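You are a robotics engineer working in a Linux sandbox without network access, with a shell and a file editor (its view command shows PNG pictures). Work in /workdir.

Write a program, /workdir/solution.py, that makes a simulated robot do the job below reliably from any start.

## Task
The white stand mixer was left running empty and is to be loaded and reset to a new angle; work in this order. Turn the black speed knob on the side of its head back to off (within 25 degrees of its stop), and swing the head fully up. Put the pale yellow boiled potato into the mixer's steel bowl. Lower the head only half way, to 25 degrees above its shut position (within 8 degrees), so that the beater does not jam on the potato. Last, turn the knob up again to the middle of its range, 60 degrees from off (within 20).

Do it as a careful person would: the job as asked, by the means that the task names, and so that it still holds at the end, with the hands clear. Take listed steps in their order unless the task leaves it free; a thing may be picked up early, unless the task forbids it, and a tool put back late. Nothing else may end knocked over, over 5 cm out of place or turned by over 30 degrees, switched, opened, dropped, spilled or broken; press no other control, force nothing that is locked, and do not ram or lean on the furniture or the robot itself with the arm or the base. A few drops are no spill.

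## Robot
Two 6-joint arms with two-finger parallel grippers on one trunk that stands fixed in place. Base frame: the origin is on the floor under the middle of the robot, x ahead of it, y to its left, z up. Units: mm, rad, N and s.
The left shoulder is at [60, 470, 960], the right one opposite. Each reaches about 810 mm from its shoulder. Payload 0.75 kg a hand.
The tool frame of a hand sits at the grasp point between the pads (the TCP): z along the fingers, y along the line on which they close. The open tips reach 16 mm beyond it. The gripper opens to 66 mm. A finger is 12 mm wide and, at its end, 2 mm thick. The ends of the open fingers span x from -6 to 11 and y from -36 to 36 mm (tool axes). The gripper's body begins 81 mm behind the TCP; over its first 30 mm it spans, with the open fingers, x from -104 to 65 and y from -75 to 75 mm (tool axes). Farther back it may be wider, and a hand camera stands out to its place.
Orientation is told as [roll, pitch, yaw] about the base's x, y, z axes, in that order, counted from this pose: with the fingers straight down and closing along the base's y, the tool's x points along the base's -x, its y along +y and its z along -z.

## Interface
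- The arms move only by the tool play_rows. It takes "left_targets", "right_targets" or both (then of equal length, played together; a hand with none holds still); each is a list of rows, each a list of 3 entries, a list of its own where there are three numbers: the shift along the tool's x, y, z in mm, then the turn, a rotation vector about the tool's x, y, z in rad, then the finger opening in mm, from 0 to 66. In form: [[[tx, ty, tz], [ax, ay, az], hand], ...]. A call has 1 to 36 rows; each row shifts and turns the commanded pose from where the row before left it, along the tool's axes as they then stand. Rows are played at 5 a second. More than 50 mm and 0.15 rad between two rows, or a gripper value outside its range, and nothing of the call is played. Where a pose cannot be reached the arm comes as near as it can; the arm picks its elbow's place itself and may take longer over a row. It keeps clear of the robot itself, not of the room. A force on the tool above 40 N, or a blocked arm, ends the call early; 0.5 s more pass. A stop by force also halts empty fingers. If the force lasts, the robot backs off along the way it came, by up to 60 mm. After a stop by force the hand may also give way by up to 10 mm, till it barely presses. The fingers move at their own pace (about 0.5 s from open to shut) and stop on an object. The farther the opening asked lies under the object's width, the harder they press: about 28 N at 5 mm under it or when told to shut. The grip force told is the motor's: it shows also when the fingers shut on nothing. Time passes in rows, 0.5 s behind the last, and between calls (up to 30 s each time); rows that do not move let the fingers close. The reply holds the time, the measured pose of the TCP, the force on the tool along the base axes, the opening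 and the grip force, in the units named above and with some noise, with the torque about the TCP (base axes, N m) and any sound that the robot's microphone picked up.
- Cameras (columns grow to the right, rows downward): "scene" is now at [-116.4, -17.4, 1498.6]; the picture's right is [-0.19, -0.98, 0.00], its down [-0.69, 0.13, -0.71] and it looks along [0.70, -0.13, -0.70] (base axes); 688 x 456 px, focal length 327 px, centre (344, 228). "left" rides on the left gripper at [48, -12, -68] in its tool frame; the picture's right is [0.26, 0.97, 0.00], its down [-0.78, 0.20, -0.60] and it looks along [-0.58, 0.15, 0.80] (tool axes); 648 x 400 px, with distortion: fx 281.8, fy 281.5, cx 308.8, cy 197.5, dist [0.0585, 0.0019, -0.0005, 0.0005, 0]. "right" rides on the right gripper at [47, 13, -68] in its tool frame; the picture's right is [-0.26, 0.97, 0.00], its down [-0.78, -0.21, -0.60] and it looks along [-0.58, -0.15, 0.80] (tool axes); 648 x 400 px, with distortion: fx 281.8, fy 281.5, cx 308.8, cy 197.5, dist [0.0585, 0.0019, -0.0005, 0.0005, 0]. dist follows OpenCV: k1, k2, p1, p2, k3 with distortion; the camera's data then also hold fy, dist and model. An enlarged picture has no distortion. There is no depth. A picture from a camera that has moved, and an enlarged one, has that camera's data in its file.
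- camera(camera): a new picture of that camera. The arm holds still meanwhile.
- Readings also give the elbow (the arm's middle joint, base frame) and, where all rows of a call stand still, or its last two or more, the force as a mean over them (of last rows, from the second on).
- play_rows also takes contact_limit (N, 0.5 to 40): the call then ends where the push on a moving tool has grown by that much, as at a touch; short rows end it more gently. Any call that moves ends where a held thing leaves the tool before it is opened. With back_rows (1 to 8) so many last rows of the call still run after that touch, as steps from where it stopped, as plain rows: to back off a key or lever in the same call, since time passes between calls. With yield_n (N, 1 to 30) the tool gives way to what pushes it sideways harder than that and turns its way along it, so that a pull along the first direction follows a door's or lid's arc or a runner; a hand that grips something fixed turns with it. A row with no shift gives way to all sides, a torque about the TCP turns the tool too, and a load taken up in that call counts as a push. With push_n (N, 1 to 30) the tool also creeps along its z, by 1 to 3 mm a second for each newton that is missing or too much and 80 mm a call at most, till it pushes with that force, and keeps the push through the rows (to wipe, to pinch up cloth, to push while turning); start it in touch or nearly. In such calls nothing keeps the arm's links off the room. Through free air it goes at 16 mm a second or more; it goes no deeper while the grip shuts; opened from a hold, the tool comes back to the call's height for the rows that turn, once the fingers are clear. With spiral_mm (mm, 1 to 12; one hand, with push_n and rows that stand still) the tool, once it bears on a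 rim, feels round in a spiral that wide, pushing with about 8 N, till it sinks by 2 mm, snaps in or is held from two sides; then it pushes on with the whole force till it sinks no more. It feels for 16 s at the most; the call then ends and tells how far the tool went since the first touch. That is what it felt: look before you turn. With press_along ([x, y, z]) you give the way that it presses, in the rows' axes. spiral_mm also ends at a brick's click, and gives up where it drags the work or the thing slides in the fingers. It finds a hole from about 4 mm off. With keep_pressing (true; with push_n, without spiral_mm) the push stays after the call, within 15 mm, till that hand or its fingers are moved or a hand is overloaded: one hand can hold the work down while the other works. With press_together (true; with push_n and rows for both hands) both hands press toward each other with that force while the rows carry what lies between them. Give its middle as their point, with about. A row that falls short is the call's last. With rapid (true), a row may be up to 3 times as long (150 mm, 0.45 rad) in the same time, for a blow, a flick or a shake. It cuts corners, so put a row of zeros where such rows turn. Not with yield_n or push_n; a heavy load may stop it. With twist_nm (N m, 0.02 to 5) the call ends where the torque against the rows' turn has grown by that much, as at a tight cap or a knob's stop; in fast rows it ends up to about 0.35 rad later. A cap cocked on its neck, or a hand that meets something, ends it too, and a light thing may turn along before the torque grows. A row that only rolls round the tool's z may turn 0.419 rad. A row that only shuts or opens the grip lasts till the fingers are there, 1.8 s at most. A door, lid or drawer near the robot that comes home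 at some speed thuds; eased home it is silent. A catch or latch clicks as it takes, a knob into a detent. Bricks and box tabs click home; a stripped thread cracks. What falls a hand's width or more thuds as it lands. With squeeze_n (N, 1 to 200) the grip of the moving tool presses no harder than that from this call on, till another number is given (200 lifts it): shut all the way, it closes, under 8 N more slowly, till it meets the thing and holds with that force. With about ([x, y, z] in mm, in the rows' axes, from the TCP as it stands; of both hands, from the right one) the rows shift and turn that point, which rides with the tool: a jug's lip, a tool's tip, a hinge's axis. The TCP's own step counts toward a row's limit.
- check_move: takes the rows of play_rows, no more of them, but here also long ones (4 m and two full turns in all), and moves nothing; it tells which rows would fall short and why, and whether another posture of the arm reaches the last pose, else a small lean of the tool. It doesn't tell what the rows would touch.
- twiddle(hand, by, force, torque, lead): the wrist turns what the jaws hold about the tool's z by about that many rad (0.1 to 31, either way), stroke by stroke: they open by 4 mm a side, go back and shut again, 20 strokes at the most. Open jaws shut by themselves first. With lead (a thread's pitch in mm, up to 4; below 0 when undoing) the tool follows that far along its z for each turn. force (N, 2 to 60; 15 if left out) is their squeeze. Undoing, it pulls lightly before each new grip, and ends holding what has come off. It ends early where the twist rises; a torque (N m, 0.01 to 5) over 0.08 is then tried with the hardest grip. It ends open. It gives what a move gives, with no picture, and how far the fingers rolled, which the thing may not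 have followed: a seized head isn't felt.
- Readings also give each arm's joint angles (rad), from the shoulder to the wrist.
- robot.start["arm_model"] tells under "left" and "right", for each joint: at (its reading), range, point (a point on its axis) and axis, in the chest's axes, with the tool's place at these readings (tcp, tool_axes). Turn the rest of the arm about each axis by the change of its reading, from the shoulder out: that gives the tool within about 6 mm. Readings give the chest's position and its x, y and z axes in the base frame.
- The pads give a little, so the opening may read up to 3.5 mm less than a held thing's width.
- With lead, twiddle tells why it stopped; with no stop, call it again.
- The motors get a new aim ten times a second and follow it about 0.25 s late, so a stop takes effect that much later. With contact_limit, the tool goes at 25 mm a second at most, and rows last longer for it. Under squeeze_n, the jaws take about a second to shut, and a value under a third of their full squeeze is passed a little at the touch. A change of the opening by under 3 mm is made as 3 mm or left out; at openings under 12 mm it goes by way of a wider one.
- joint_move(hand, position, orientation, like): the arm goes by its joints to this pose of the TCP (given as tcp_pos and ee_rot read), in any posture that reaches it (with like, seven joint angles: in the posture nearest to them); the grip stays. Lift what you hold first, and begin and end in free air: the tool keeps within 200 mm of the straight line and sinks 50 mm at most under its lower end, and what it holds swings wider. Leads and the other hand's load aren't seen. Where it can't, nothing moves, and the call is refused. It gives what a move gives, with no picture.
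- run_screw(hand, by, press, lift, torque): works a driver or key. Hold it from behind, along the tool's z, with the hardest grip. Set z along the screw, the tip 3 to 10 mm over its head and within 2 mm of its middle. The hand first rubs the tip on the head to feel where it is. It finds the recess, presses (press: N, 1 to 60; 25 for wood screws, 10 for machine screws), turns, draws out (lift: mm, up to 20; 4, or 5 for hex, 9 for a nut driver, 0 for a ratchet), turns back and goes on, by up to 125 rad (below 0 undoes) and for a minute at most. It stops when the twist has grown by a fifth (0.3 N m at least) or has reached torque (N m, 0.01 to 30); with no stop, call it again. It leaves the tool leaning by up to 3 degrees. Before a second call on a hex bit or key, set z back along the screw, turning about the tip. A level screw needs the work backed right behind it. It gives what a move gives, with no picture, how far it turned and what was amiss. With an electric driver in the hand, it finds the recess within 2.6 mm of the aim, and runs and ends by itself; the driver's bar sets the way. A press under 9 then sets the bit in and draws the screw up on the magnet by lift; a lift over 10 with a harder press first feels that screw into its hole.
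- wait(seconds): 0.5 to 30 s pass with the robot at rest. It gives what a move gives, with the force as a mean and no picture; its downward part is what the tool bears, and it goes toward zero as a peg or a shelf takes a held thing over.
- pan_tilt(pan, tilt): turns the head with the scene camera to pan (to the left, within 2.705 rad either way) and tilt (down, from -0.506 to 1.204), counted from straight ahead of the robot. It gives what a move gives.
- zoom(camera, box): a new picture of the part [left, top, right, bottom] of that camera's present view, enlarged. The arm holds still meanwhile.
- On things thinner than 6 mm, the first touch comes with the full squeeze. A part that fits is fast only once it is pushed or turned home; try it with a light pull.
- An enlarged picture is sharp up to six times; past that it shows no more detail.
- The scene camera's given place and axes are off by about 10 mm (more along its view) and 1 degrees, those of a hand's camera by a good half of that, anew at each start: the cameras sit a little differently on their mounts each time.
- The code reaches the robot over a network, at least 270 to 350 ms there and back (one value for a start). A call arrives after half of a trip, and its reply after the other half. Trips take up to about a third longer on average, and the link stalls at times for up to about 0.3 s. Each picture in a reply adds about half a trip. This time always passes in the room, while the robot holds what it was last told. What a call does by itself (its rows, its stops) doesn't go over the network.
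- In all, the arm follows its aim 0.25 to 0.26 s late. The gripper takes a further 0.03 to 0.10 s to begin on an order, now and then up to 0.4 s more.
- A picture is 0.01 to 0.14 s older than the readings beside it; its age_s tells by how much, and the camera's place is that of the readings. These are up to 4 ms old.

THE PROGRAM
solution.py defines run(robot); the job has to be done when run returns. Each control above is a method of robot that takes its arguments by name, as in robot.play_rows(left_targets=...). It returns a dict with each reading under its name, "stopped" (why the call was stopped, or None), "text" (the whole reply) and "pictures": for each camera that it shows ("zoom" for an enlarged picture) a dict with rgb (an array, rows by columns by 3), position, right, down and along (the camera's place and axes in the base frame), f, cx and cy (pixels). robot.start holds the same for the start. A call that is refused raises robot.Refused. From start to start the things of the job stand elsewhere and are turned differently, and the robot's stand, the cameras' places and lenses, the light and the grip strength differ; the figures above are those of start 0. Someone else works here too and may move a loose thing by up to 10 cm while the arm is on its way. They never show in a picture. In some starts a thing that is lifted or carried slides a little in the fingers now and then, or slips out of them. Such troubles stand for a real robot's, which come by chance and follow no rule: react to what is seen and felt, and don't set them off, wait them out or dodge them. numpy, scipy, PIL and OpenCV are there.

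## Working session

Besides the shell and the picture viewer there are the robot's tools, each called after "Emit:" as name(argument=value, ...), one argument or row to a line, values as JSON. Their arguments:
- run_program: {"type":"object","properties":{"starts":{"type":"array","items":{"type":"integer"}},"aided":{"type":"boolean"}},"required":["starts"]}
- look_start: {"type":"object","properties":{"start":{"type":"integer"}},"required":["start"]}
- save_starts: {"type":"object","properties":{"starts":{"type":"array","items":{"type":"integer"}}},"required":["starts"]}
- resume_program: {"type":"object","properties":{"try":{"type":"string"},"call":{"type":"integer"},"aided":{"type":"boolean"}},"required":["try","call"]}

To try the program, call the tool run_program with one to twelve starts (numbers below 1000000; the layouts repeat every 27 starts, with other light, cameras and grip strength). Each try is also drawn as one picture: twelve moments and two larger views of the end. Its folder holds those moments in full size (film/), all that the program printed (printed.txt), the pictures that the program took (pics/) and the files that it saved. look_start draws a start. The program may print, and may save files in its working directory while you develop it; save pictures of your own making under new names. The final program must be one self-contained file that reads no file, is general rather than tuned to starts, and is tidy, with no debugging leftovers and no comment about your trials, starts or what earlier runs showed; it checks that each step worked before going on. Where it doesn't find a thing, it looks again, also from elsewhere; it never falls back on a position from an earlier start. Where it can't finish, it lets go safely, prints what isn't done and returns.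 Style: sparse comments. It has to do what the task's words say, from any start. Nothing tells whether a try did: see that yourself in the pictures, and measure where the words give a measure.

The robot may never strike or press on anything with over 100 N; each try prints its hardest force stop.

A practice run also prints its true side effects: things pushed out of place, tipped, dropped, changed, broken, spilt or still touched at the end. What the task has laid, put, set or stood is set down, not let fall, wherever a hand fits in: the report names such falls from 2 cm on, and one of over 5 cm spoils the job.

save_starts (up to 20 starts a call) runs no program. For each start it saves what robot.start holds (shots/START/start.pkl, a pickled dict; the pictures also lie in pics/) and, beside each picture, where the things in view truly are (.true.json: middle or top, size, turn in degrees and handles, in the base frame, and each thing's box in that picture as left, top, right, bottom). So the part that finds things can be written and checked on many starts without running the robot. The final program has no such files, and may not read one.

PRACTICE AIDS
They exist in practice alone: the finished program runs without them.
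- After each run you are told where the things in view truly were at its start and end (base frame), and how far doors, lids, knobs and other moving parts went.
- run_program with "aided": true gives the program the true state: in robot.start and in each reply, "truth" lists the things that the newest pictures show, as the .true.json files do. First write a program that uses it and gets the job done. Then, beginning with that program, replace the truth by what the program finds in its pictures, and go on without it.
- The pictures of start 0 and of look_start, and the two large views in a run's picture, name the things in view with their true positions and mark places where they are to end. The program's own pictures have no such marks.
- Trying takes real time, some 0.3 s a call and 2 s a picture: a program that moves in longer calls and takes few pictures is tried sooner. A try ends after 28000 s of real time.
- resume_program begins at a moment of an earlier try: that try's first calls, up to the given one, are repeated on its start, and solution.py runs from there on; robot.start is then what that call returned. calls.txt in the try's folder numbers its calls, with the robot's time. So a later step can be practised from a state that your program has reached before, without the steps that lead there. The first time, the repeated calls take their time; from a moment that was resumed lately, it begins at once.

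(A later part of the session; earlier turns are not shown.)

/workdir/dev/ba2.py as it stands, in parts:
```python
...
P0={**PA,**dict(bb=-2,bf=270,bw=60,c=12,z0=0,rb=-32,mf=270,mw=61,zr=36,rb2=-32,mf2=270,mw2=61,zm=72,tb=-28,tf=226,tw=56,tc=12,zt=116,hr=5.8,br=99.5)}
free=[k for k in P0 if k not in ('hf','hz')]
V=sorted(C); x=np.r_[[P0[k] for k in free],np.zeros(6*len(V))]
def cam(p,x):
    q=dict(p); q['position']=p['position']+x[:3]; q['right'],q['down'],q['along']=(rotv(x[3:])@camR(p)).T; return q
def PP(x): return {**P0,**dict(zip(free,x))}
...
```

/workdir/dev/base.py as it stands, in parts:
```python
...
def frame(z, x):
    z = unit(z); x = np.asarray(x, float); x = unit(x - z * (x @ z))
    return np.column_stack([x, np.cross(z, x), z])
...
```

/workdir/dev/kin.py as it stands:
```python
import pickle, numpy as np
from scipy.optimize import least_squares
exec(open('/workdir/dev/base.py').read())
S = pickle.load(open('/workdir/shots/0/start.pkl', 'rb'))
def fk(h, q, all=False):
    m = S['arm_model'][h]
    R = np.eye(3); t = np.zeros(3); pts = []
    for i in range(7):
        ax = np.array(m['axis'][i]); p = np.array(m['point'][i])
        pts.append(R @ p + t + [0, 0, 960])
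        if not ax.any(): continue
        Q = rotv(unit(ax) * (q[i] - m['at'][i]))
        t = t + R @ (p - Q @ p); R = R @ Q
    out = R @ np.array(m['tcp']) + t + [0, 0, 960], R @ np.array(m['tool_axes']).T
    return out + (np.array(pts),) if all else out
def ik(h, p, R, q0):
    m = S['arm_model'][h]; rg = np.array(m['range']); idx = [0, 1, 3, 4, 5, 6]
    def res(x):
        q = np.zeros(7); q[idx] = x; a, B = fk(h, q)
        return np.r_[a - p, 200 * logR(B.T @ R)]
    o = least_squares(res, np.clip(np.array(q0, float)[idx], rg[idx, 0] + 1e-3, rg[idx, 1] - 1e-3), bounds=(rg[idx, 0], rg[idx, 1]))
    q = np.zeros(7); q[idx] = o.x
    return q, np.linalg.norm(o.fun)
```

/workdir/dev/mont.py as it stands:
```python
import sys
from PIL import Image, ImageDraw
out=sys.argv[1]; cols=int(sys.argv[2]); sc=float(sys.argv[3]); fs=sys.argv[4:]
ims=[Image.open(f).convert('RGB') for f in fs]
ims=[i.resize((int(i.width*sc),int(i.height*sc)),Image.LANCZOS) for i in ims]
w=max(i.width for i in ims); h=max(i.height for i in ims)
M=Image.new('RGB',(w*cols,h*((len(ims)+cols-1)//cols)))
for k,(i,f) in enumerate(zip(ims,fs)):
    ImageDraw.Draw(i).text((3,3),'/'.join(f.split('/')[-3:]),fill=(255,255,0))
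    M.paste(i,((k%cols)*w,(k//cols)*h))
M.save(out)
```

```bash
cd /workdir; sed -i "s/free=\[k for k in P0 if k not in ('hf','hz')\]/P0.update(c=11,tc=11,z0=0,hr=5.5); free=[k for k in P0 if k not in ('hf','hz','c','tc')]/" dev/ba2.py; python3 dev/ba2.py | tail -2
mkdir -p src; cat > src/a_geom.py <<'EOF'
"""Switch the stand mixer off, raise its head, load the potato, half lower the head, switch it on.

Things are located by fitting their outlines to pictures. The head camera finds them; before
each touch the hand's own camera, calibrated on its fingertips, measures them again.
Units are mm and rad; poses are 4 x 4 matrices.
"""
import warnings

import cv2
import numpy as np
from scipy.spatial import ConvexHull
from scipy.spatial.transform import Rotation

DEG = np.pi / 180
X, Y, Z = np.eye(3)
FINGERS_DOWN = np.diag([-1.0, 1.0, -1.0])
OPEN = 66.0


class Trouble(Exception):
    """A step could not be done."""


# ---------------------------------------------------------------- geometry

def unit(v):
    v = np.asarray(v, float)
    return v / np.linalg.norm(v, axis=-1, keepdims=True)


def pose(position=(0, 0, 0), axes=np.eye(3)):
    T = np.eye(4)
    T[:3, :3], T[:3, 3] = axes, position
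    return T


def shift(x=0, y=0, z=0):
    return pose((x, y, z))


def turn(vector):
    return pose(axes=cv2.Rodrigues(np.asarray(vector, float))[0])


def turn_of(T):
    return Rotation.from_matrix(T[:3, :3]).as_rotvec()


def aim(position, z, x):
    z = unit(z)
    x = unit(x - z * np.dot(x, z))
    return pose(position, np.column_stack([x, np.cross(z, x), z]))


def inverse(T):
    return pose(-T[:3, :3].T @ T[:3, 3], T[:3, :3].T)


def apply(T, points):
    return np.asarray(points, float) @ T[:3, :3].T + T[:3, 3]


def nudge(T, step, about):
    """T moved by step[:3] and turned by step[3:] about a point, all in the outer frame."""
    return pose(about + step[:3]) @ turn(step[3:]) @ pose(-about) @ T


def side_of(axis):
    return X if abs(axis[0]) < 0.8 * np.linalg.norm(axis) else Y


def ring(centre, axis, radius, count=24):
    t = np.arange(count) * 2 * np.pi / count
    return apply(aim(centre, axis, side_of(axis)), radius * np.column_stack([np.cos(t), np.sin(t), 0 * t]))


def box(xs, ys, zs):
    return np.array([(x, y, z) for x in xs for y in ys for z in zs], float)


def slab(back, front, half_width, chamfer, z):
    corners = ((back, half_width - chamfer), (back + chamfer, half_width),
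               (front - chamfer, half_width), (front, half_width - chamfer))
    return np.array([(x, s * y, z) for s in (1, -1) for x, y in corners], float)


class Solid:
    """A convex part. tone: -1 darker than its surroundings, 0 either, None has no outline to match."""

    def __init__(self, name, tone, *points):
        self.name, self.tone, self.points = name, tone, np.vstack(points)
        self.planes = ConvexHull(self.points).equations

    def moved(self, T):
        return Solid(self.name, self.tone, apply(T, self.points))

    def crosses(self, starts, ways):
        num = -(starts @ self.planes[:, :3].T + self.planes[:, 3])
        den = ways @ self.planes[:, :3].T
        t = num / np.where(np.abs(den) < 1e-9, 1e-9, den)
        return np.where(den < 0, t, 0).max(1).clip(0) < np.where(den >= 0, t, 1).min(1).clip(None, 1)

    def distance(self, points):
        return (points @ self.planes[:, :3].T + self.planes[:, 3]).max(-1)


def outline(solids, eye, spacing):
    """Visible outline points from eye, as rows of place, tangent, outward normal and tone."""
    found = []
    for solid in solids:
        if solid.tone is None:
            continue
        v = solid.points
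        way = v.mean(0) - eye
        seen = apply(inverse(aim(eye, way, side_of(way))), v)
        order = cv2.convexHull((1000 * seen[:, :2] / seen[:, 2:]).astype(np.float32), returnPoints=False).ravel()
        start, side = v[order], v[np.roll(order, -1)] - v[order]
        ends = np.r_[0, np.cumsum(np.linalg.norm(side, axis=1))]
        s = np.arange(spacing / 2, ends[-1], spacing)
        k = np.searchsorted(ends, s, "right") - 1
        tangent = unit(side[k])
        place = start[k] + (s - ends[k])[:, None] * tangent
        sight = eye - place
        normal = unit(np.cross(tangent, sight))
        normal *= np.sign(((place - v.mean(0)) * normal).sum(1))[:, None]
        keep = np.abs((tangent * unit(sight)).sum(1)) < 0.95
        beside = place + 0.3 * normal + 0.002 * sight
        for other in solids:
            if other is not solid and other.name != "rim":
                keep &= ~other.crosses(beside, sight)
                if other.name == solid.name:
                    keep &= ~other.crosses(beside, -sight)
        found.append(np.column_stack([place, tangent, normal, np.full(len(s), solid.tone)])[keep])
    return np.vstack(found)


EOF
cat > src/b_model.py <<'EOF'
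# ---------------------------------------------------------------- the things
# The mixer's frame has its origin on the hinge, x toward the nose, y toward the knob's side, z up.

KNOB = np.array([50.0, 0.0, 56.0])
KNOB_FACE = 88.0
HANDLE = np.array([302.0, 0.0, 56.0])
BOWL = np.array([206.0, 0.0, -41.0])
BOWL_RADIUS = 99.0
TABLE_Z = -232.0
HEAD_UP, HEAD_HALF = 50 * DEG, 25 * DEG
KNOB_MIDDLE = 60 * DEG


def lifted(angle):
    return turn(-angle * Y)


def knob_frame(angle):
    """In the head's frame; z is the pointer."""
    return pose(KNOB) @ turn(-angle * Y)


def head_solids():
    shell = Solid("shell", 0, slab(0, 271, 60, 11, -1), slab(-30, 273, 61, 11, 36),
                  slab(-33, 273, 61, 11, 81), slab(-29, 225, 57.5, 11, 116.5))
    bend = [(292 + 10 * np.sin(t), 24 + 10 * np.cos(t), 56) for t in np.linspace(0, np.pi / 2, 4)]
    half = np.array([(275, 34, 56)] + bend)
    tube = np.vstack([half, half[::-1] * (1, -1, 1)])
    handle = [Solid("handle", -1, ring(a, b - a, 5.3, 12), ring(b, b - a, 5.3, 12)) for a, b in zip(tube, tube[1:])]
    dial = Solid("dial", 0, ring(KNOB + 61.8 * Y, Y, 34.3, 48), ring(KNOB + 62.3 * Y, Y, 34.3, 48))
    knob = Solid("knob", -1, ring(KNOB + 62.3 * Y, Y, 15.3), ring(KNOB + 75.5 * Y, Y, 14.4))
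    vents = [Solid(f"vent{i}", -1, box(6.3 + 14.1 * i + np.array([-3.4, 3.4]), (-40, 40), (116.6, 116.9)))
             for i in range(6)]
    return [shell, dial, knob] + handle + vents


HEAD = head_solids()
RIM = Solid("rim", 0, ring(BOWL + Z, Z, BOWL_RADIUS, 64), ring(BOWL, Z, BOWL_RADIUS, 64))


def mixer_solids(head_angle):
    return [solid.moved(lifted(head_angle)) for solid in HEAD] + [RIM]


def finger_solids(gap):
    return [Solid("finger", None, box((-3, 11), (s * (gap / 2 - 2), s * (gap / 2 + 3)), (18,)),
                  box((-22, 24), (s * (gap / 2 - 2), s * (gap / 2 + 34)), (-48,))) for s in (1, -1)]


def fingertip_outline():
    corners = np.array([(-10.9, 35.5, -14), (-1.2, 33, 15.7), (9.3, 33, 15.7), (15.1, 46.4, -14)])
    rows = []
    for line in (corners, corners * (1, -1, 1)):
        for a, b, count in zip(line, line[1:], (24, 10, 24)):
            rows += [np.r_[a + t * (b - a), unit(b - a), Z, 0] for t in np.linspace(0.08, 0.92, count)]
    return np.array(rows)


EOF
cat > src/c_view.py <<'EOF'
# ---------------------------------------------------------------- pictures

def camera_pose(picture):
    return aim(picture["position"], picture["along"], np.array(picture["right"]))


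class View:
    def __init__(self, picture, camera=None):
        self.rgb = picture["rgb"]
        self.camera = camera_pose(picture) if camera is None else camera
        self.eye = self.camera[:3, 3]
        self.focal = np.array([picture["f"], picture.get("fy") or picture["f"]])
        self.centre = np.array([picture["cx"], picture["cy"]])
        self.dist = np.zeros(5) if picture.get("dist") is None else np.array(picture["dist"], float)
        self.size = np.array(self.rgb.shape[1::-1])
        self.image = cv2.GaussianBlur(np.sqrt(self.rgb.astype(np.float32) / 255), (0, 0), 0.9)

    def project(self, points):
        c = apply(inverse(self.camera), points)
        x, y = (c[..., i] / np.maximum(c[..., 2], 1) for i in (0, 1))
        k1, k2, p1, p2, k3 = self.dist
        r = np.minimum(x * x + y * y, 4)
        g = 1 + k1 * r + k2 * r ** 2 + k3 * r ** 3
        bent = [x * g + 2 * p1 * x * y + p2 * (r + 2 * x * x), y * g + p1 * (r + 2 * y * y) + 2 * p2 * x * y]
        return np.stack(bent, -1) * self.focal + self.centre

    def rays(self, pixels):
        flat = ((np.asarray(pixels, float) - self.centre) / self.focal).reshape(-1, 1, 2)
        flat = cv2.undistortPoints(flat, np.eye(3), self.dist).reshape(-1, 2)
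        return unit(np.column_stack([flat, np.ones(len(flat))])) @ self.camera[:3, :3].T

    def shows(self, pixels, margin=4):
        return ((pixels > margin) & (pixels < self.size - 1 - margin)).all(-1)

    def sample(self, pixels):
        p = pixels.astype(np.float32)
        return cv2.remap(self.image, p[..., 0], p[..., 1], cv2.INTER_LINEAR, borderMode=cv2.BORDER_REPLICATE)

    def trace(self, T, edges):
        """The outline points that fall in the picture, with their pixels and normals there."""
        place = edges[:, :3]
        pixel = self.project(apply(T, place))
        along = self.project(apply(T, place + 0.1 * edges[:, 3:6])) - pixel
        normal = unit(along[:, ::-1] * (1, -1) + 1e-9)
        outward = self.project(apply(T, place + 0.1 * edges[:, 6:9])) - pixel
        normal *= np.where((outward * normal).sum(1) < 0, -1, 1)[:, None]
        keep = self.shows(pixel)
        return edges[keep], pixel[keep], normal[keep]

    def nearest_edges(self, pixel, normal, tone, reach):
        """How far along each normal the best edge lies, and its contrast."""
        s = np.arange(-reach - 1.5, reach + 1.6, 0.5)
        line = pixel[:, None] + s[None, :, None] * normal[:, None]
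        along = normal[:, None, ::-1] * (1, -1)
        colour = sum(self.sample(line + o * along) for o in (-1.5, 0, 1.5)) / 3
        step = colour[:, :-2] - colour[:, 2:]
        contrast = np.where(tone[:, None] == 0, np.sqrt((step ** 2).mean(2)), tone[:, None] * step.mean(2))
        s = s[1:-1]
        a, b, c = contrast[:, :-2], contrast[:, 1:-1], contrast[:, 2:]
        merit = np.where((b >= a) & (b >= c) & (b > 0), np.sqrt(np.abs(b)), 0) * np.exp(-0.5 * (s[1:-1] / reach) ** 2)
        k, i = merit.argmax(1), np.arange(len(pixel))
        a, b, c = a[i, k], b[i, k], c[i, k]
        offset = s[k + 1] + 0.5 * np.clip(0.5 * (a - c) / np.minimum(a - 2 * b + c, -1e-6), -1, 1)
        return offset, b * (merit[i, k] > 0)

    def direction_maps(self, shrink):
        gx, gy = (cv2.Sobel(self.image, -1, *d) / 8 for d in ((1, 0), (0, 1)))
        power = (gx ** 2 + gy ** 2).mean(2) + 0.008 ** 2
        maps = np.dstack([(gx ** 2 - gy ** 2).mean(2) / power, 2 * (gx * gy).mean(2) / power,
                          gx.mean(2) / np.sqrt(power), gy.mean(2) / np.sqrt(power)])
        return cv2.GaussianBlur(maps, (0, 0), 0.7 * shrink)[::shrink, ::shrink]


def scan(view, guesses, window, shrink, keep):
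    """Slide each guess (pose, outline) over the picture; the best poses come first."""
    w = int(window / shrink)
    maps = np.pad(view.direction_maps(shrink), ((w, w + 1), (w, w + 1), (0, 0)))
    patches = np.lib.stride_tricks.sliding_window_view(maps, (2 * w + 1, 2 * w + 1), (0, 1))
    found = []
    for T, edges in guesses:
        edges, pixel, n = view.trace(T, edges)
        if len(edges) < 20:
            continue
        tone = edges[:, 9]
        weights = np.column_stack([n[:, 0] ** 2 - n[:, 1] ** 2, 2 * n[:, 0] * n[:, 1], -tone * n[:, 0], -tone * n[:, 1]])
        u, v = np.round(pixel / shrink).astype(int).T
        score = np.tensordot(weights.astype(np.float32), patches[v, u], 2) / (len(edges) + 30)
        dv, du = np.unravel_index(score.argmax(), score.shape)
        middle = apply(T, edges[:, :3].mean(0))
        way = view.rays(view.project(middle) + (np.array([du, dv]) - w) * shrink)[0]
        depth = (middle - view.eye) @ view.camera[:3, 2]
        found.append((score.max(), pose(view.eye + way * depth / (way @ view.camera[:3, 2]) - middle) @ T))
    return [T for _, T in sorted(found, key=lambda item: -item[0])[:keep]]


def refine(view, outline_at, T, expected, about, spread, reaches=(9, 7, 5, 4, 3, 2)):
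    """Pull an outline onto the picture's edges. spread: how far (mm, rad) T may lie from expected.

    Returns the pose and the share of the outline that has an edge under it."""
    stiffness = 1 / np.repeat(spread, 3) ** 2
    for count, reach in enumerate(reaches):
        if count % 3 == 0:
            model = outline_at(T)
        edges, pixel, normal = view.trace(T, model)
        if len(edges) < 20:
            return T, 0.0
        offset, contrast = view.nearest_edges(pixel, normal, edges[:, 9], reach)
        goal, trust = pixel + offset[:, None] * normal, np.minimum(contrast / 0.02, 1) ** 2

        def miss(P):
            return ((view.project(apply(P, edges[:, :3])) - goal) * normal).sum(1)

        J = np.column_stack([(miss(nudge(T, 1e-4 * e, about)) - miss(T)) / 1e-4 for e in np.eye(6)])
        for _ in range(4):
            r = miss(T)
            weight = 0.15 * trust / (1 + (r / (0.35 * reach)) ** 2)
            off = T @ inverse(expected)
            away = np.r_[apply(off, about) - about, turn_of(off)]
            step = np.linalg.solve(J.T @ (weight[:, None] * J) + np.diag(stiffness), J.T @ (weight * r) + stiffness * away)
            T = nudge(T, -step, about)
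    return T, float(np.mean((np.abs(miss(T)) < 1.3) & (contrast > 0.008)))


def best_fit(view, outline_at, guesses, expected, about, spread):
    fits = [refine(view, outline_at, T, T if expected is None else expected, about, spread) for T in guesses]
    return max(fits, key=lambda fit: fit[1], default=(expected, 0.0))


def outline_for(view, solids, spacing, hidden_by=()):
    def outline_at(T):
        back = inverse(T)
        return outline(solids + [solid.moved(back) for solid in hidden_by], apply(back, view.eye), spacing)
    return outline_at


def upright(T):
    return aim(T[:3, 3], Z, T[:3, 0])


def search_mixer(view):
    """The shut mixer anywhere within the arms' reach, with its knob toward the robot."""
    outline_at = outline_for(view, mixer_solids(0), 9)
    guesses = []
    for yaw in np.arange(85, 186, 10) * DEG:
        for x in (430, 650):
            for y in (-330, -110, 110, 330):
                at = shift(x, y, 1000) @ turn(yaw * Z) @ shift(-120)
                edges = outline_at(at)
                guesses += [(pose((k - 1) * (at[:3, 3] - view.eye)) @ at, edges) for k in (0.86, 0.93, 1, 1.07, 1.15)]
    guesses = scan(view, guesses, 0.17 * view.focal[0], 2, 6)
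    fits = [refine(view, outline_at, T, T, T[:3, 3], (60, 0.06), (5, 4, 3, 3, 2, 2)) for T in guesses]
    return max(fits, key=lambda fit: fit[1], default=(None, 0.0))


def fit_mount(view):
    """The true pose of a hand's camera in the tool frame, from a view given in that frame."""
    edges = fingertip_outline()
    guesses = [(pose(d * view.camera[:3, 2]), edges) for d in range(-16, 17, 2)]
    T, support = best_fit(view, lambda _: edges, scan(view, guesses, 56, 2, 4), np.eye(4), view.eye, (5, 0.008))
    return inverse(T) @ view.camera, support


EOF
cat > dev/load.py <<'EOF'
import glob, pickle, json, time
exec(''.join(open(f).read() for f in sorted(glob.glob('/workdir/src/*.py'))))
exec(open('/workdir/dev/dbg.py').read())
EOF
cat > dev/dbg.py <<'EOF'
np.set_printoptions(precision=2, suppress=True, linewidth=200)
def overlay(view, T, edges, gamma=0.8):
    im = (255 * (view.rgb / 255.) ** gamma).astype(np.uint8).copy()
    for u in view.trace(T, edges)[1]: cv2.circle(im, (int(round(u[0])), int(round(u[1]))), 1, (0, 255, 0), -1)
    return im
def tile(ims, cols, name, sc=1):
    ims = [cv2.resize(i, None, fx=sc, fy=sc, interpolation=cv2.INTER_AREA) for i in ims]
    h = max(i.shape[0] for i in ims); w = max(i.shape[1] for i in ims)
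    M = np.zeros((h * -(-len(ims) // cols), w * cols, 3), np.uint8)
    for k, i in enumerate(ims): M[k // cols * h:][:i.shape[0], k % cols * w:][:, :i.shape[1]] = i
    cv2.imwrite(name, M[..., ::-1])
def true_mixer(things):
    h = [t for t in things if t['name'] == 'stand mixer head'][0]
    return aim(h['pivot'], Z, np.cross(Z, h['axis']))
def diff(A, B):
    D = inverse(A) @ B
    return np.r_[D[:3, 3], turn_of(D) / DEG]
EOF
cat > dev/t1.py <<'EOF'
exec(open('/workdir/dev/load.py').read())
for s in range(40):
    d=pickle.load(open(f'/workdir/shots/{s}/start.pkl','rb')); tr=true_mixer(json.load(open(f'/workdir/shots/{s}/pics/000_scene.true.json'))['things'])
    t=time.time(); v=View(d['pictures']['scene']); T,sup=search_mixer(v); t=time.time()-t
    o=[]
    for h in ('left','right'):
        P=pose(d[h+'_tcp_pos'],Rotation.from_euler('xyz',d[h+'_ee_rot']).as_matrix()@FINGERS_DOWN); p=d['pictures'][h]; n=inverse(P)@camera_pose(p)
        M,su=fit_mount(View(p,n)); o+=[round(su,2)]
    print(s,round(sup,2),diff(tr,T),round(t,1),o)
EOF
python3 dev/t1.py
```

```text
2 0.3133912020860515
{'bb': 0.0, 'bf': 270.2, 'bw': 57.7, 'c': 11.0, 'z0': -2.1, 'rb': -31.2, 'mf': 274.9, 'mw': 59.9, 'zr': 35.8, 'rb2': -34.3, 'mf2': 273.9, 'mw2': 60.7, 'zm': 78.5, 'tb': -28.8, 'tf': 222.8, 'tw': 56.7, 'tc': 11.0, 'zt': 116.6, 'hx': 274.8, 'hw': 34.0, 'hf': 302.0, 'hc': 10.3, 'hz': 56.0, 'hr': 5.1, 'dy': 62.3, 'kr': 15.5, 'kr2': 14.5, 'ky': 75.3, 'fw': 3.7, 'fy': 88.0, 'fl0': 14.4, 'fl1': 13.9, 'dr': 34.3, 'v0': 6.3, 'vp': 14.1, 'vd': 3.4, 'vw': 39.9, 'bx': 205.3, 'bz': -40.0, 'br': 98.6}
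0 0.9 [-13.31   3.45   8.45  -0.3    0.88   0.26] 3.3 [0.99, 0.96]
1 0.89 [11.45  5.53 -7.53 -1.75 -0.45 -0.88] 2.3 [1.0, 0.99]
2 0.91 [-24.68 -23.99   3.41   0.28   2.06  -0.31] 2.9 [0.97, 0.98]
3 0.92 [-1.37 18.23 -9.09  0.59  0.97 -0.76] 2.5 [1.0, 0.98]
4 0.93 [-14.33 -14.16  -2.51  -0.52   0.59  -0.15] 3.2 [0.99, 0.99]
5 0.96 [ -4.47 -18.26  -8.61  -0.58   0.04  -0.63] 3.4 [0.99, 0.99]
6 0.9 [-7.37 -7.35 18.52 -0.3   1.54 -0.04] 2.5 [0.98, 1.0]
7 0.92 [-10.49  15.73 -10.81   1.4    0.95  -0.97] 3.5 [0.99, 0.97]
8 0.96 [-11.14 -15.55  -5.41   0.18   1.06  -0.29] 2.9 [0.97, 0.99]
9 0.9 [ 4.96  6.84  1.32  1.27  0.32 -0.47] 2.5 [1.0, 1.0]
10 0.95 [-20.46 -13.78  15.94   0.02   1.49  -0.1 ] 2.2 [0.97, 0.99]
11 0.95 [-7.89 27.94  2.64  1.24  1.39 -1.29] 2.8 [0.97, 0.97]
12 0.9 [-9.57  1.28  8.28  0.96  1.74 -0.06] 2.4 [1.0, 0.98]
13 0.89 [ -4.5  -24.03  30.83  -0.57   1.52   0.01] 2.6 [1.0, 0.99]
14 0.92 [-12.11   9.29 -16.     0.63   0.36  -1.5 ] 2.6 [0.99, 1.0]
15 0.92 [  2.71 -15.2    5.05  -0.72   0.49  -0.15] 2.7 [1.0, 0.99]
16 0.91 [-4.63  1.63 14.19 -0.09  1.18 -0.72] 2.6 [0.99, 0.92]
17 0.92 [-27.42  -2.51 -21.37   0.12   0.63  -1.09] 3.1 [0.98, 1.0]
18 0.91 [-12.64 -13.88  -6.61   0.75   0.91  -0.32] 3.2 [0.94, 0.94]
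19 0.91 [-1.72 17.8  -5.67  0.1   0.43 -0.74] 2.6 [1.0, 1.0]
20 0.91 [ -3.49   4.82 -12.54   0.62  -0.07  -1.17] 2.6 [1.0, 0.99]
21 0.94 [-2.26 -4.38  8.59 -0.12  0.51 -0.29] 2.9 [0.97, 0.98]
22 0.94 [ 1.27 -2.89  5.6  -0.05  0.59 -1.08] 2.9 [0.99, 0.98]
23 0.92 [ -4.   -21.69  -9.58  -0.53   0.04  -1.27] 2.4 [0.98, 0.97]
24 0.91 [ -3.54  -4.93 -21.3   -0.06  -0.5   -0.09] 2.6 [0.96, 0.91]
25 0.92 [-12.08  -7.29  10.52  -0.59   0.79  -0.95] 2.6 [0.99, 0.96]
26 0.94 [-12.51 -11.11  12.31  -0.59   0.7   -0.67] 3.7 [1.0, 0.97]
27 0.92 [ -7.69 -10.78 -14.76  -0.5   -0.17  -1.22] 2.9 [1.0, 0.98]
28 0.89 [13.56  3.1  -4.46  0.2   0.16  0.39] 3.3 [0.97, 1.0]
29 0.94 [12.45 -8.21  6.05  0.64  0.5  -0.11] 3.1 [0.99, 0.99]
30 0.88 [-15.35   8.97  -1.63   0.41   1.83  -1.08] 2.7 [1.0, 1.0]
31 0.91 [-18.24  -6.4    3.15  -0.06   0.71  -1.26] 2.7 [0.99, 0.97]
32 0.94 [-16.61 -25.17  -6.58  -0.55   0.78  -0.52] 2.8 [0.98, 1.0]
33 0.44 [-290.79  117.36   68.91    0.55    2.41    0.77] 2.3 [0.92, 0.99]
34 0.91 [-3.14 -3.16 -4.66  0.38  0.81 -0.91] 2.4 [0.99, 0.97]
35 0.94 [-0.86 -7.07  0.98  0.38  0.53 -0.63] 2.7 [1.0, 0.97]
36 0.93 [-25.89  -7.98 -22.2    1.11   1.55  -1.02] 2.3 [1.0, 0.98]
37 0.93 [ -6.95   9.05 -18.14   1.59   0.46  -0.94] 2.5 [1.0, 0.99]
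38 0.91 [-13.95 -19.02 -15.52   0.52   0.2   -0.46] 2.9 [0.99, 0.97]
39 0.92 [-8.69  0.2  17.22 -0.6   0.58 -0.43] 2.9 [0.97, 0.99]
```

```bash
cd /workdir; cat > src/d_arm.py <<'EOF'
# ---------------------------------------------------------------- arms

def between(A, B, stride, twist):
    """Poses from A (left out) to B in even steps."""
    D = inverse(A) @ B
    count = int(np.ceil(max(np.linalg.norm(D[:3, 3]) / stride, np.linalg.norm(turn_of(D)) / twist, 1)))
    return [A @ pose(D[:3, 3] * t) @ turn(turn_of(D) * t) for t in np.arange(1, count + 1) / count]


def gap_between(A, B):
    D = inverse(A) @ B
    return np.linalg.norm(D[:3, 3]), np.linalg.norm(turn_of(D))


class Arm:
    """One arm. Its poses are those that its motors report, which lie a little off the true ones."""

    def __init__(self, robot, side):
        self.robot, self.side, self.reply = robot, side, robot.start
        self.opening = OPEN
        self.home, self.home_joints = self.tool, self.joints
        self.model = robot.start["arm_model"][side]
        self.chest = np.array(robot.start["chest position"])
        picture = robot.start["pictures"][side]
        self.stated_mount = inverse(self.tool) @ camera_pose(picture)
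        self.mount, self.mount_support = fit_mount(View(picture, self.stated_mount))

    def read(self, name):
        return self.reply[f"{self.side}_{name}"]

    @property
    def tool(self):
        return pose(self.read("tcp_pos"), Rotation.from_euler("xyz", self.read("ee_rot")).as_matrix() @ FINGERS_DOWN)

    @property
    def joints(self):
        return np.array(self.read("joint angles"))

    def forward(self, joints):
        """The tool's pose and its Jacobian."""
        T, axes, points = pose(self.chest), [], []
        for angle, at, point, axis in zip(joints, self.model["at"], self.model["point"], self.model["axis"]):
            axes.append(T[:3, :3] @ axis)
            points.append(apply(T, point))
            T = T @ nudge(np.eye(4), np.r_[0, 0, 0, np.multiply(axis, angle - at)], np.array(point))
        T = T @ aim(self.model["tcp"], self.model["tool_axes"][2], np.array(self.model["tool_axes"][0]))
        return T, np.vstack([np.cross(axes, T[:3, 3] - points).T, 200 * np.transpose(axes)])

    def solve(self, target, joints):
        """Joint angles near the given ones for a pose, and the room (rad) that they leave; below 0 if out of reach."""
        low, high = np.transpose(self.model["range"])
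        for _ in range(40):
            T, J = self.forward(joints)
            error = np.r_[target[:3, 3] - T[:3, 3], 200 * turn_of(target @ inverse(T))]
            if np.linalg.norm(error) < 0.5:
                room = np.minimum(joints - low, high - joints)[low < high].min()
                return joints, min(room, abs(joints[5]), joints[3] - 0.32)
            step = J.T @ np.linalg.solve(J @ J.T + 30 * np.eye(6), error)
            joints = np.clip(joints + step * min(1, 0.4 / np.abs(step).max()), low, high)
        return joints, -1.0

    def room_along(self, poses, joints):
        least = np.inf
        for T in poses:
            joints, room = self.solve(T, joints)
            least = min(least, room)
            if least < 0:
                break
        return least

    def play(self, rows, **options):
        for i in range(0, len(rows), 36):
            self.reply = self.robot.play_rows(**{f"{self.side}_targets": rows[i:i + 36]}, **options)
            if self.reply["stopped"]:
                return False
        return True

    def still(self, count):
        return [[[0, 0, 0], [0, 0, 0], self.opening]] * count

    def move(self, *targets, stride=25, twist=0.12, **options):
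        """Go through poses in straight lines; False if the move was stopped."""
        rows, last = [], self.tool
        for target in targets:
            for T in between(last, target, stride, twist):
                D = inverse(last) @ T
                rows.append([D[:3, 3].tolist(), turn_of(D).tolist(), self.opening])
                last = T
        return self.play(rows + self.still(2), **options)

    def reach(self, target, within=2.0, stride=12, tries=3):
        """Move, then make up for sag and friction."""
        for _ in range(tries):
            if not self.move(target, stride=stride):
                return False
            distance, angle = gap_between(self.tool, target)
            if distance < within and angle < 2 * DEG:
                break
        return True

    def jump(self, target, like):
        with warnings.catch_warnings():
            warnings.simplefilter("ignore")
            angles = Rotation.from_matrix(target[:3, :3] @ FINGERS_DOWN).as_euler("xyz")
        self.reply = self.robot.joint_move(hand=self.side, position=target[:3, 3].tolist(),
                                           orientation=angles.tolist(), like=np.asarray(like, float).tolist())

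    def grip(self, opening, rows=4, **options):
        self.opening = float(opening)
        self.play(self.still(rows), **options)
        return self.read("finger_gap")

    def look(self):
        """A view from the hand, and the tool's pose as it was taken."""
        picture = self.robot.camera(camera=self.side)["pictures"][self.side]
        tool = camera_pose(picture) @ inverse(self.stated_mount)
        return View(picture, tool @ self.mount), tool


def measure(view, tool, gap, solids, expected, about, doubt):
    """Where the solids lie as seen from a hand, if within doubt (mm) of where expected; with the support."""
    fingers = [finger.moved(tool) for finger in finger_solids(gap)]
    outline_at = outline_for(view, solids, 3, fingers)
    edges, centre = outline_at(expected), apply(expected, about)
    sight = unit(centre - view.eye)
    guesses = [(nudge(expected, np.r_[d * sight, roll * sight], centre), edges)
               for d in np.linspace(-doubt, doubt, 9) for roll in np.linspace(-doubt, doubt, 5) * 0.17 * DEG]
    window = min(doubt * view.focal[0] / np.linalg.norm(centre - view.eye), 100)
    return best_fit(view, outline_at, scan(view, guesses, window, 3, 5), expected, centre, (doubt, 0.06))


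EOF
cat > dev/e3.py <<'EOF'
LOG = []
def st(tag, A):
    r = A.reply; h = A.side
    print(tag, 't', r['time'], 'F', r[h + '_ft_force'], 'T', r[h + '_wrist_torque'], 'gap', r[h + '_finger_gap'], r[h + '_finger_force'], 'q', np.round(A.joints, 2), 'stop', r['stopped'], [l for l in r['text'].split('\n') if 'sound' in l or 'hear' in l])
def see(A, solids, T, about, doubt, tag):
    v, tool = A.look()
    T2, sup = measure(v, tool, A.opening, solids, T, about, doubt)
    print(tag, 'support %.2f' % sup, 'moved', apply(inverse(T) @ T2, about) - about, diff(T, T2)[3:], 'tool in model', apply(inverse(T2), tool[:3, 3]))
    LOG.append(overlay(v, T2, outline_for(v, solids, 3, [f.moved(tool) for f in finger_solids(A.opening)])(T2)))
    return T2
def run(robot):
    R = Arm(robot, 'right')
    M = true_mixer(robot.start['truth'])
    print('mount', diff(R.stated_mount, R.mount))
    G = lambda k, out: knob_frame(k) @ aim((0, out, 0), -Y, -Z)
    k = 60 * DEG
    q, room = R.solve(M @ G(k, 180), np.array([0.3, 0.2, 0, 2, -.7, -.8, 1])); print(q, room)
    R.jump(M @ G(k, 180), q); st('standoff', R)
    S = mixer_solids(0)
    H = see(R, S, M, KNOB + 70 * Y, 40, 'knob far')
    R.reach(H @ G(k, 130)); st('near', R); print(diff(H @ G(k, 130), R.tool))
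    H = see(R, S, H, KNOB + 70 * Y, 15, 'knob near')
    for i in range(3):
        R.move(H @ G(k, 94), stride=8); st('in', R); print(diff(H @ G(k, 94), R.tool))
    see(R, S, H, KNOB + 70 * Y, 10, 'knob in')
    R.grip(0); st('grip', R); print(diff(H @ G(k, 94), R.tool))
    LOG.append(R.look()[0].rgb)
    for i in range(7):
        R.play([[[0, 0, 0], [0, 0, -5 * DEG], 0]] * 2); st('turn', R); print(diff(H @ G(k, 94), R.tool))
    R.grip(66); st('open', R)
    R.move(H @ G(0, 150))
    H = see(R, S, H, KNOB + 70 * Y, 15, 'knob after')
    y = 28 * DEG
    GH = lambda a, out: lifted(a) @ aim((300, 22, 56), (-np.sin(y), -np.cos(y), 0), X) @ shift(z=-out)
    R.move(H @ G(0, 190), H @ GH(0, 120)); st('handle far', R)
    H = see(R, S, H, HANDLE, 30, 'handle far')
    R.reach(H @ GH(0, 55))
    H = see(R, S, H, HANDLE, 15, 'handle near')
    R.reach(H @ GH(0, 0), stride=8); st('in', R)
    see(R, S, H, HANDLE, 10, 'handle in')
    R.grip(0); st('grip', R); print(diff(H @ GH(0, 0), R.tool))
    tile(LOG, 3, 'log.png')
    for a in range(5, 56, 5):
        rows = []
        D = inverse(GH(0, 0)) @ GH(1.25 * DEG, 0)
        ok = R.play([[D[:3, 3].tolist(), turn_of(D).tolist(), 0]] * 4); st('lift %d' % a, R); print(diff(H @ GH(a * DEG, 0), R.tool))
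        if not ok: break
    LOG.append(R.look()[0].rgb)
    R.grip(40); st('open', R)
    R.move(R.tool @ shift(z=-100))
    LOG.append(R.look()[0].rgb)
    robot.zoom(camera='scene', box=[200, 30, 460, 300])
    tile(LOG, 3, 'log.png')
EOF
cat src/*.py dev/dbg.py dev/e3.py > solution.py
```

```text
(no output)
```

Emit:
run_program(
  starts=[2],
  aided=true,
)

```text
start 2: the program ran to its end; ended at 72 s after 45 calls; force stops 0; side effects: none; picture: runs/005_start2/film.png
truly, at the start (base frame, mm): stand mixer speed dial middle [539.0, -232.0, 1048.0], turned to 60.0 degrees (shut 0.0, open 120.0); stand mixer head middle [538.0, -128.0, 1046.0], turned to -0.0 degrees (shut 0.0, open 50.0); boiled potato middle [580.0, 141.0, 781.0], turned -20.0 degrees; mixer bowl middle [468.0, -84.0, 876.0], turned -135.0 degrees
truly, at the end (base frame, mm): stand mixer speed dial middle [581.0, -274.0, 1066.0], turned to 0.0 degrees (shut 0.0, open 120.0); stand mixer head middle [598.0, -187.0, 1122.0], turned to 50.0 degrees (shut 0.0, open 50.0); boiled potato middle [580.0, 141.0, 781.0], turned -20.0 degrees; mixer bowl middle [469.0, -82.0, 876.0], turned -135.0 degrees; stand mixer beater middle [479.0, -66.0, 1084.0], turned to 10210.7 degrees (shut 0.0, open 180.0)
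truly, parts that move: stand mixer speed dial turns from 0 (shut) to 120 (open) degrees: 60 at the start, -0 to 60.1 on the way, 0 at the end; stand mixer head turns from 0 (shut) to 50 (open) degrees: -0 at the start, -0 to 50 on the way, 50 at the end; stand mixer beater turns from 0 (shut) to 180 (open) degrees: 4068.6 at the start, 4068.6 to 10210.7 on the way, 10210.7 at the end
l in model [326.15  72.74  52.45]
in t 44.6 F [-5.4, -12.4, 2.3] T [0.08, -0.17, -0.16] gap 66.0 0.1 q [ 1.18  0.4   0.    1.76  1.2  -1.02  0.69] stop None []
handle in support 0.58 moved [1.79 2.68 2.49] [-0.83  0.02  0.99] tool in model [298.77  18.7   54.9 ]
grip t 47.5 F [-7.0, -12.1, 3.9] T [-0.12, -0.12, 0.34] gap 10.8 32.6 q [ 1.18  0.4   0.    1.75  1.21 -1.01  0.68] stop None []
[ 1.02  2.55  1.26 -0.29  0.15 -0.23]
lift 5 t 49.2 F [-11.2, -7.1, -10.2] T [0.09, -0.59, -0.1] gap 10.8 32.9 q [ 1.18  0.38  0.    1.73  1.3  -0.96  0.64] stop None []
[  5.38 -23.63  -0.7    1.6    0.15  -1.85]
lift 10 t 50.9 F [-17.6, -7.0, -20.1] T [-0.07, -0.52, -0.1] gap 11.0 33.1 q [ 1.17  0.35  0.    1.71  1.41 -0.89  0.58] stop None []
[  8.17 -46.9   -1.63   3.67   0.11  -3.29]
lift 15 t 52.5 F [-16.3, -3.9, -14.4] T [0.03, -0.35, -0.27] gap 11.0 33.2 q [ 1.15  0.29  0.    1.66  1.52 -0.83  0.52] stop None []
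[ 10.44 -37.28  -2.34   3.06   0.43  -1.81]
lift 20 t 54.2 F [-18.3, -7.6, -11.6] T [0.04, -0.21, 0.05] gap 10.8 32.9 q [ 1.12  0.24  0.    1.61  1.65 -0.77  0.44] stop None []
[ 12.46 -33.81  -2.97   2.75   0.75  -1.61]
lift 25 t 55.9 F [-22.5, -4.9, -9.3] T [0.02, -0.26, -0.15] gap 10.8 33.0 q [ 1.08  0.2   0.    1.55  1.79 -0.72  0.34] stop None []
[ 15.   -29.8   -2.94   2.44   1.14  -1.4 ]
lift 30 t 57.8 F [-19.3, 0.4, -5.7] T [-0.07, -0.19, -0.25] gap 10.8 32.9 q [ 1.03  0.17  0.    1.48  1.97 -0.69  0.21] stop None []
[ 16.93 -27.27  -3.83   2.47   1.31  -1.1 ]
lift 35 t 59.4 F [-20.4, -1.8, -3.8] T [-0.03, -0.16, -0.12] gap 10.8 33.1 q [ 0.97  0.15  0.    1.41  2.15 -0.68  0.08] stop None []
[ 18.25 -25.33  -4.27   2.39   1.35  -0.94]
lift 40 t 61.0 F [-16.9, 3.6, -1.5] T [-0.22, -0.05, -0.22] gap 10.8 33.0 q [ 0.91  0.13  0.    1.34  2.35 -0.66 -0.06] stop None []
[ 19.74 -24.66  -5.22   2.41   1.92  -0.8 ]
lift 45 t 62.7 F [-13.7, 1.0, -4.5] T [0.22, -0.42, 0.3] gap 10.8 33.0 q [ 0.84  0.13  0.    1.26  2.54 -0.67 -0.18] stop None []
[ 20.4  -20.55  -5.93   1.89   2.34  -0.57]
lift 50 t 64.3 F [-10.1, 0.3, -3.1] T [0.22, -0.35, 0.16] gap 10.8 33.2 q [ 0.75  0.15  0.    1.16  2.74 -0.7  -0.31] stop None []
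[ 20.52 -12.47  -6.34   1.1    2.77  -0.15]
lift 55 t 66.0 F [-29.7, -2.9, -14.4] T [0.13, -0.6, 0.17] gap 10.8 33.1 q [ 0.7   0.18  0.    1.07  2.94 -0.78 -0.42] stop None []
[ 23.2  -31.45  -6.52   3.51   2.31  -0.76]
open t 68.3 F [-13.1, -1.2, -5.8] T [0.0, -0.07, 0.03] gap 40.8 2.7 q [ 0.66  0.18  0.    1.06  2.94 -0.78 -0.42] stop None []
```

```bash
cd /workdir; head -42 runs/005_start2/printed.txt | cut -c1-220; python3 dev/mont.py tmp/a.png 1 1.5 runs/005_start2/pics/*zoom.png
```

```text
mount [ 0.27 -3.23 -0.65  0.04 -0.09  0.16]
[ 0.08 -0.03  0.    2.39 -0.88 -1.01  1.62] 0.7194971371851828
standoff t 4.3 F [-0.8, 2.5, 6.4] T [-0.2, 0.23, -0.31] gap 66.0 0.1 q [ 0.08 -0.03  0.    2.39 -0.88 -1.    1.62] stop None []
knob far support 0.85 moved [-23.28   0.62   1.29] [ 0.29 -0.41 -3.86] tool in model [ 66.73 180.59  52.86]
near t 8.8 F [-9.6, -3.7, -0.1] T [0.17, -0.25, 0.27] gap 66.0 0.0 q [ 0.17  0.09  0.    2.23 -0.74 -0.88  1.58] stop None []
[-0.12 -1.22  0.08  0.22 -0.01  0.32]
knob near support 0.70 moved [ 2.76 -0.53 -1.07] [ 0.72 -0.63 -0.44] tool in model [ 46.05 130.33  55.47]
in t 11.9 F [-12.1, -3.7, 1.2] T [0.23, -0.27, 0.1] gap 66.0 0.1 q [ 0.24  0.16  0.    2.11 -0.68 -0.81  1.56] stop None []
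[-1.3   1.37 -0.77 -0.33 -0.09 -0.43]
in t 13.3 F [-11.7, -3.7, 0.5] T [0.3, -0.26, 0.16] gap 66.0 0.1 q [ 0.24  0.16  0.    2.11 -0.68 -0.81  1.57] stop None []
[-1.42 -0.05  0.02 -0.05 -0.08  0.09]
in t 14.8 F [-6.4, -3.5, 1.9] T [0.08, -0.17, 0.24] gap 66.0 0.1 q [ 0.24  0.16  0.    2.11 -0.68 -0.81  1.57] stop None []
[ 0.6   0.4   0.95 -0.16  0.12  0.26]
knob in support 0.65 moved [ 1.48  0.78 -0.69] [-0.75 -1.42  0.58] tool in model [49.31 92.1  57.42]
grip t 17.6 F [-7.5, -2.6, 1.1] T [0.12, -0.09, 0.02] gap 29.5 33.1 q [ 0.24  0.17  0.    2.11 -0.68 -0.81  1.57] stop None []
[ 0.63 -0.03  1.32 -0.04  0.12  0.03]
turn t 19.4 F [-10.7, -6.5, 3.1] T [-0.09, -0.06, 0.26] gap 29.5 32.8 q [ 0.24  0.17  0.    2.11 -0.68 -0.81  1.39] stop None []
[  0.69   0.     1.39   0.02   0.03 -10.06]
turn t 20.6 F [-11.8, -6.9, 1.6] T [0.12, -0.13, 0.19] gap 29.5 33.0 q [ 0.24  0.17  0.    2.11 -0.68 -0.81  1.22] stop None []
[  0.72   0.14   1.59  -0.03   0.09 -19.51]
turn t 21.9 F [-12.7, -7.1, 4.1] T [-0.17, 0.11, -0.11] gap 29.5 33.3 q [ 0.24  0.17  0.    2.11 -0.68 -0.81  1.04] stop None []
[  0.79   0.29   1.58  -0.05   0.07 -29.72]
turn t 23.1 F [-15.8, -6.3, 2.1] T [0.14, 0.0, -0.11] gap 29.5 33.2 q [ 0.24  0.17  0.    2.11 -0.68 -0.81  0.88] stop None []
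[  0.53   0.49   1.73  -0.08   0.08 -39.35]
turn t 24.5 F [-12.1, -7.7, 1.6] T [0.11, -0.3, 0.66] gap 29.5 32.8 q [ 0.24  0.17  0.    2.11 -0.68 -0.81  0.69] stop None []
[  0.67   0.69   1.78  -0.24   0.19 -50.21]
turn t 25.8 F [-8.8, -8.4, 2.4] T [-0.14, 0.0, 0.43] gap 29.5 32.8 q [ 0.24  0.17  0.    2.11 -0.68 -0.81  0.52] stop None ['heard: click']
[  0.8    0.76   1.77  -0.17   0.14 -59.84]
turn t 27.1 F [-7.4, -3.9, 3.3] T [0.17, 0.2, 0.07] gap 29.5 32.9 q [ 0.24  0.17  0.    2.11 -0.68 -0.81  0.36] stop None []
[  1.51   0.81   1.94  -0.15   0.01 -68.87]
open t 28.9 F [-3.9, 0.4, 4.3] T [-0.21, 0.28, -0.17] gap 66.0 0.1 q [ 0.24  0.17  0.    2.11 -0.68 -0.81  0.34] stop None []
knob after support 0.77 moved [-0.4   0.78 -0.14] [-0.71 -1.65  0.45] tool in model [ 47.89 145.79  44.46]
handle far t 36.0 F [-0.1, -13.4, 1.2] T [-0.12, 0.13, 0.45] gap 66.0 0.0 q [ 1.43  0.23  0.    1.93  1.36 -1.26  0.65] stop None []
handle far support 0.80 moved [  9.52  15.48 -26.26] [0.9  1.49 2.5 ] tool in model [353.13 113.89  91.12]
handle near support 0.67 moved [-1.87 -2.47  1.84] [ 0.9  -0.46 -0.81] tool in model [326.15  72.74  52.45]
in t 44.6 F [-5.4, -12.4, 2.3] T [0.08, -0.17, -0.16] gap 66.0 0.1 q [ 1.18  0.4   0.    1.76  1.2  -1.02  0.69] stop None []
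handle in support 0.58 moved [1.79 2.68 2.49] [-0.83  0.02  0.99] tool in model [298.77  18.7   54.9 ]
grip t 47.5 F [-7.0, -12.1, 3.9] T [-0.12, -0.12, 0.34] gap 10.8 32.6 q [ 1.18  0.4   0.    1.75  1.21 -1.01  0.68] stop None []
[ 1.02  2.55  1.26 -0.29  0.15 -0.23]
lift 5 t 49.2 F [-11.2, -7.1, -10.2] T [0.09, -0.59, -0.1] gap 10.8 32.9 q [ 1.18  0.38  0.    1.73  1.3  -0.96  0.64] stop None []
[  5.38 -23.63  -0.7    1.6    0.15  -1.85]
lift 10 t 50.9 F [-17.6, -7.0, -20.1] T [-0.07, -0.52, -0.1] gap 11.0 33.1 q [ 1.17  0.35  0.    1.71  1.41 -0.89  0.58] stop None []
```

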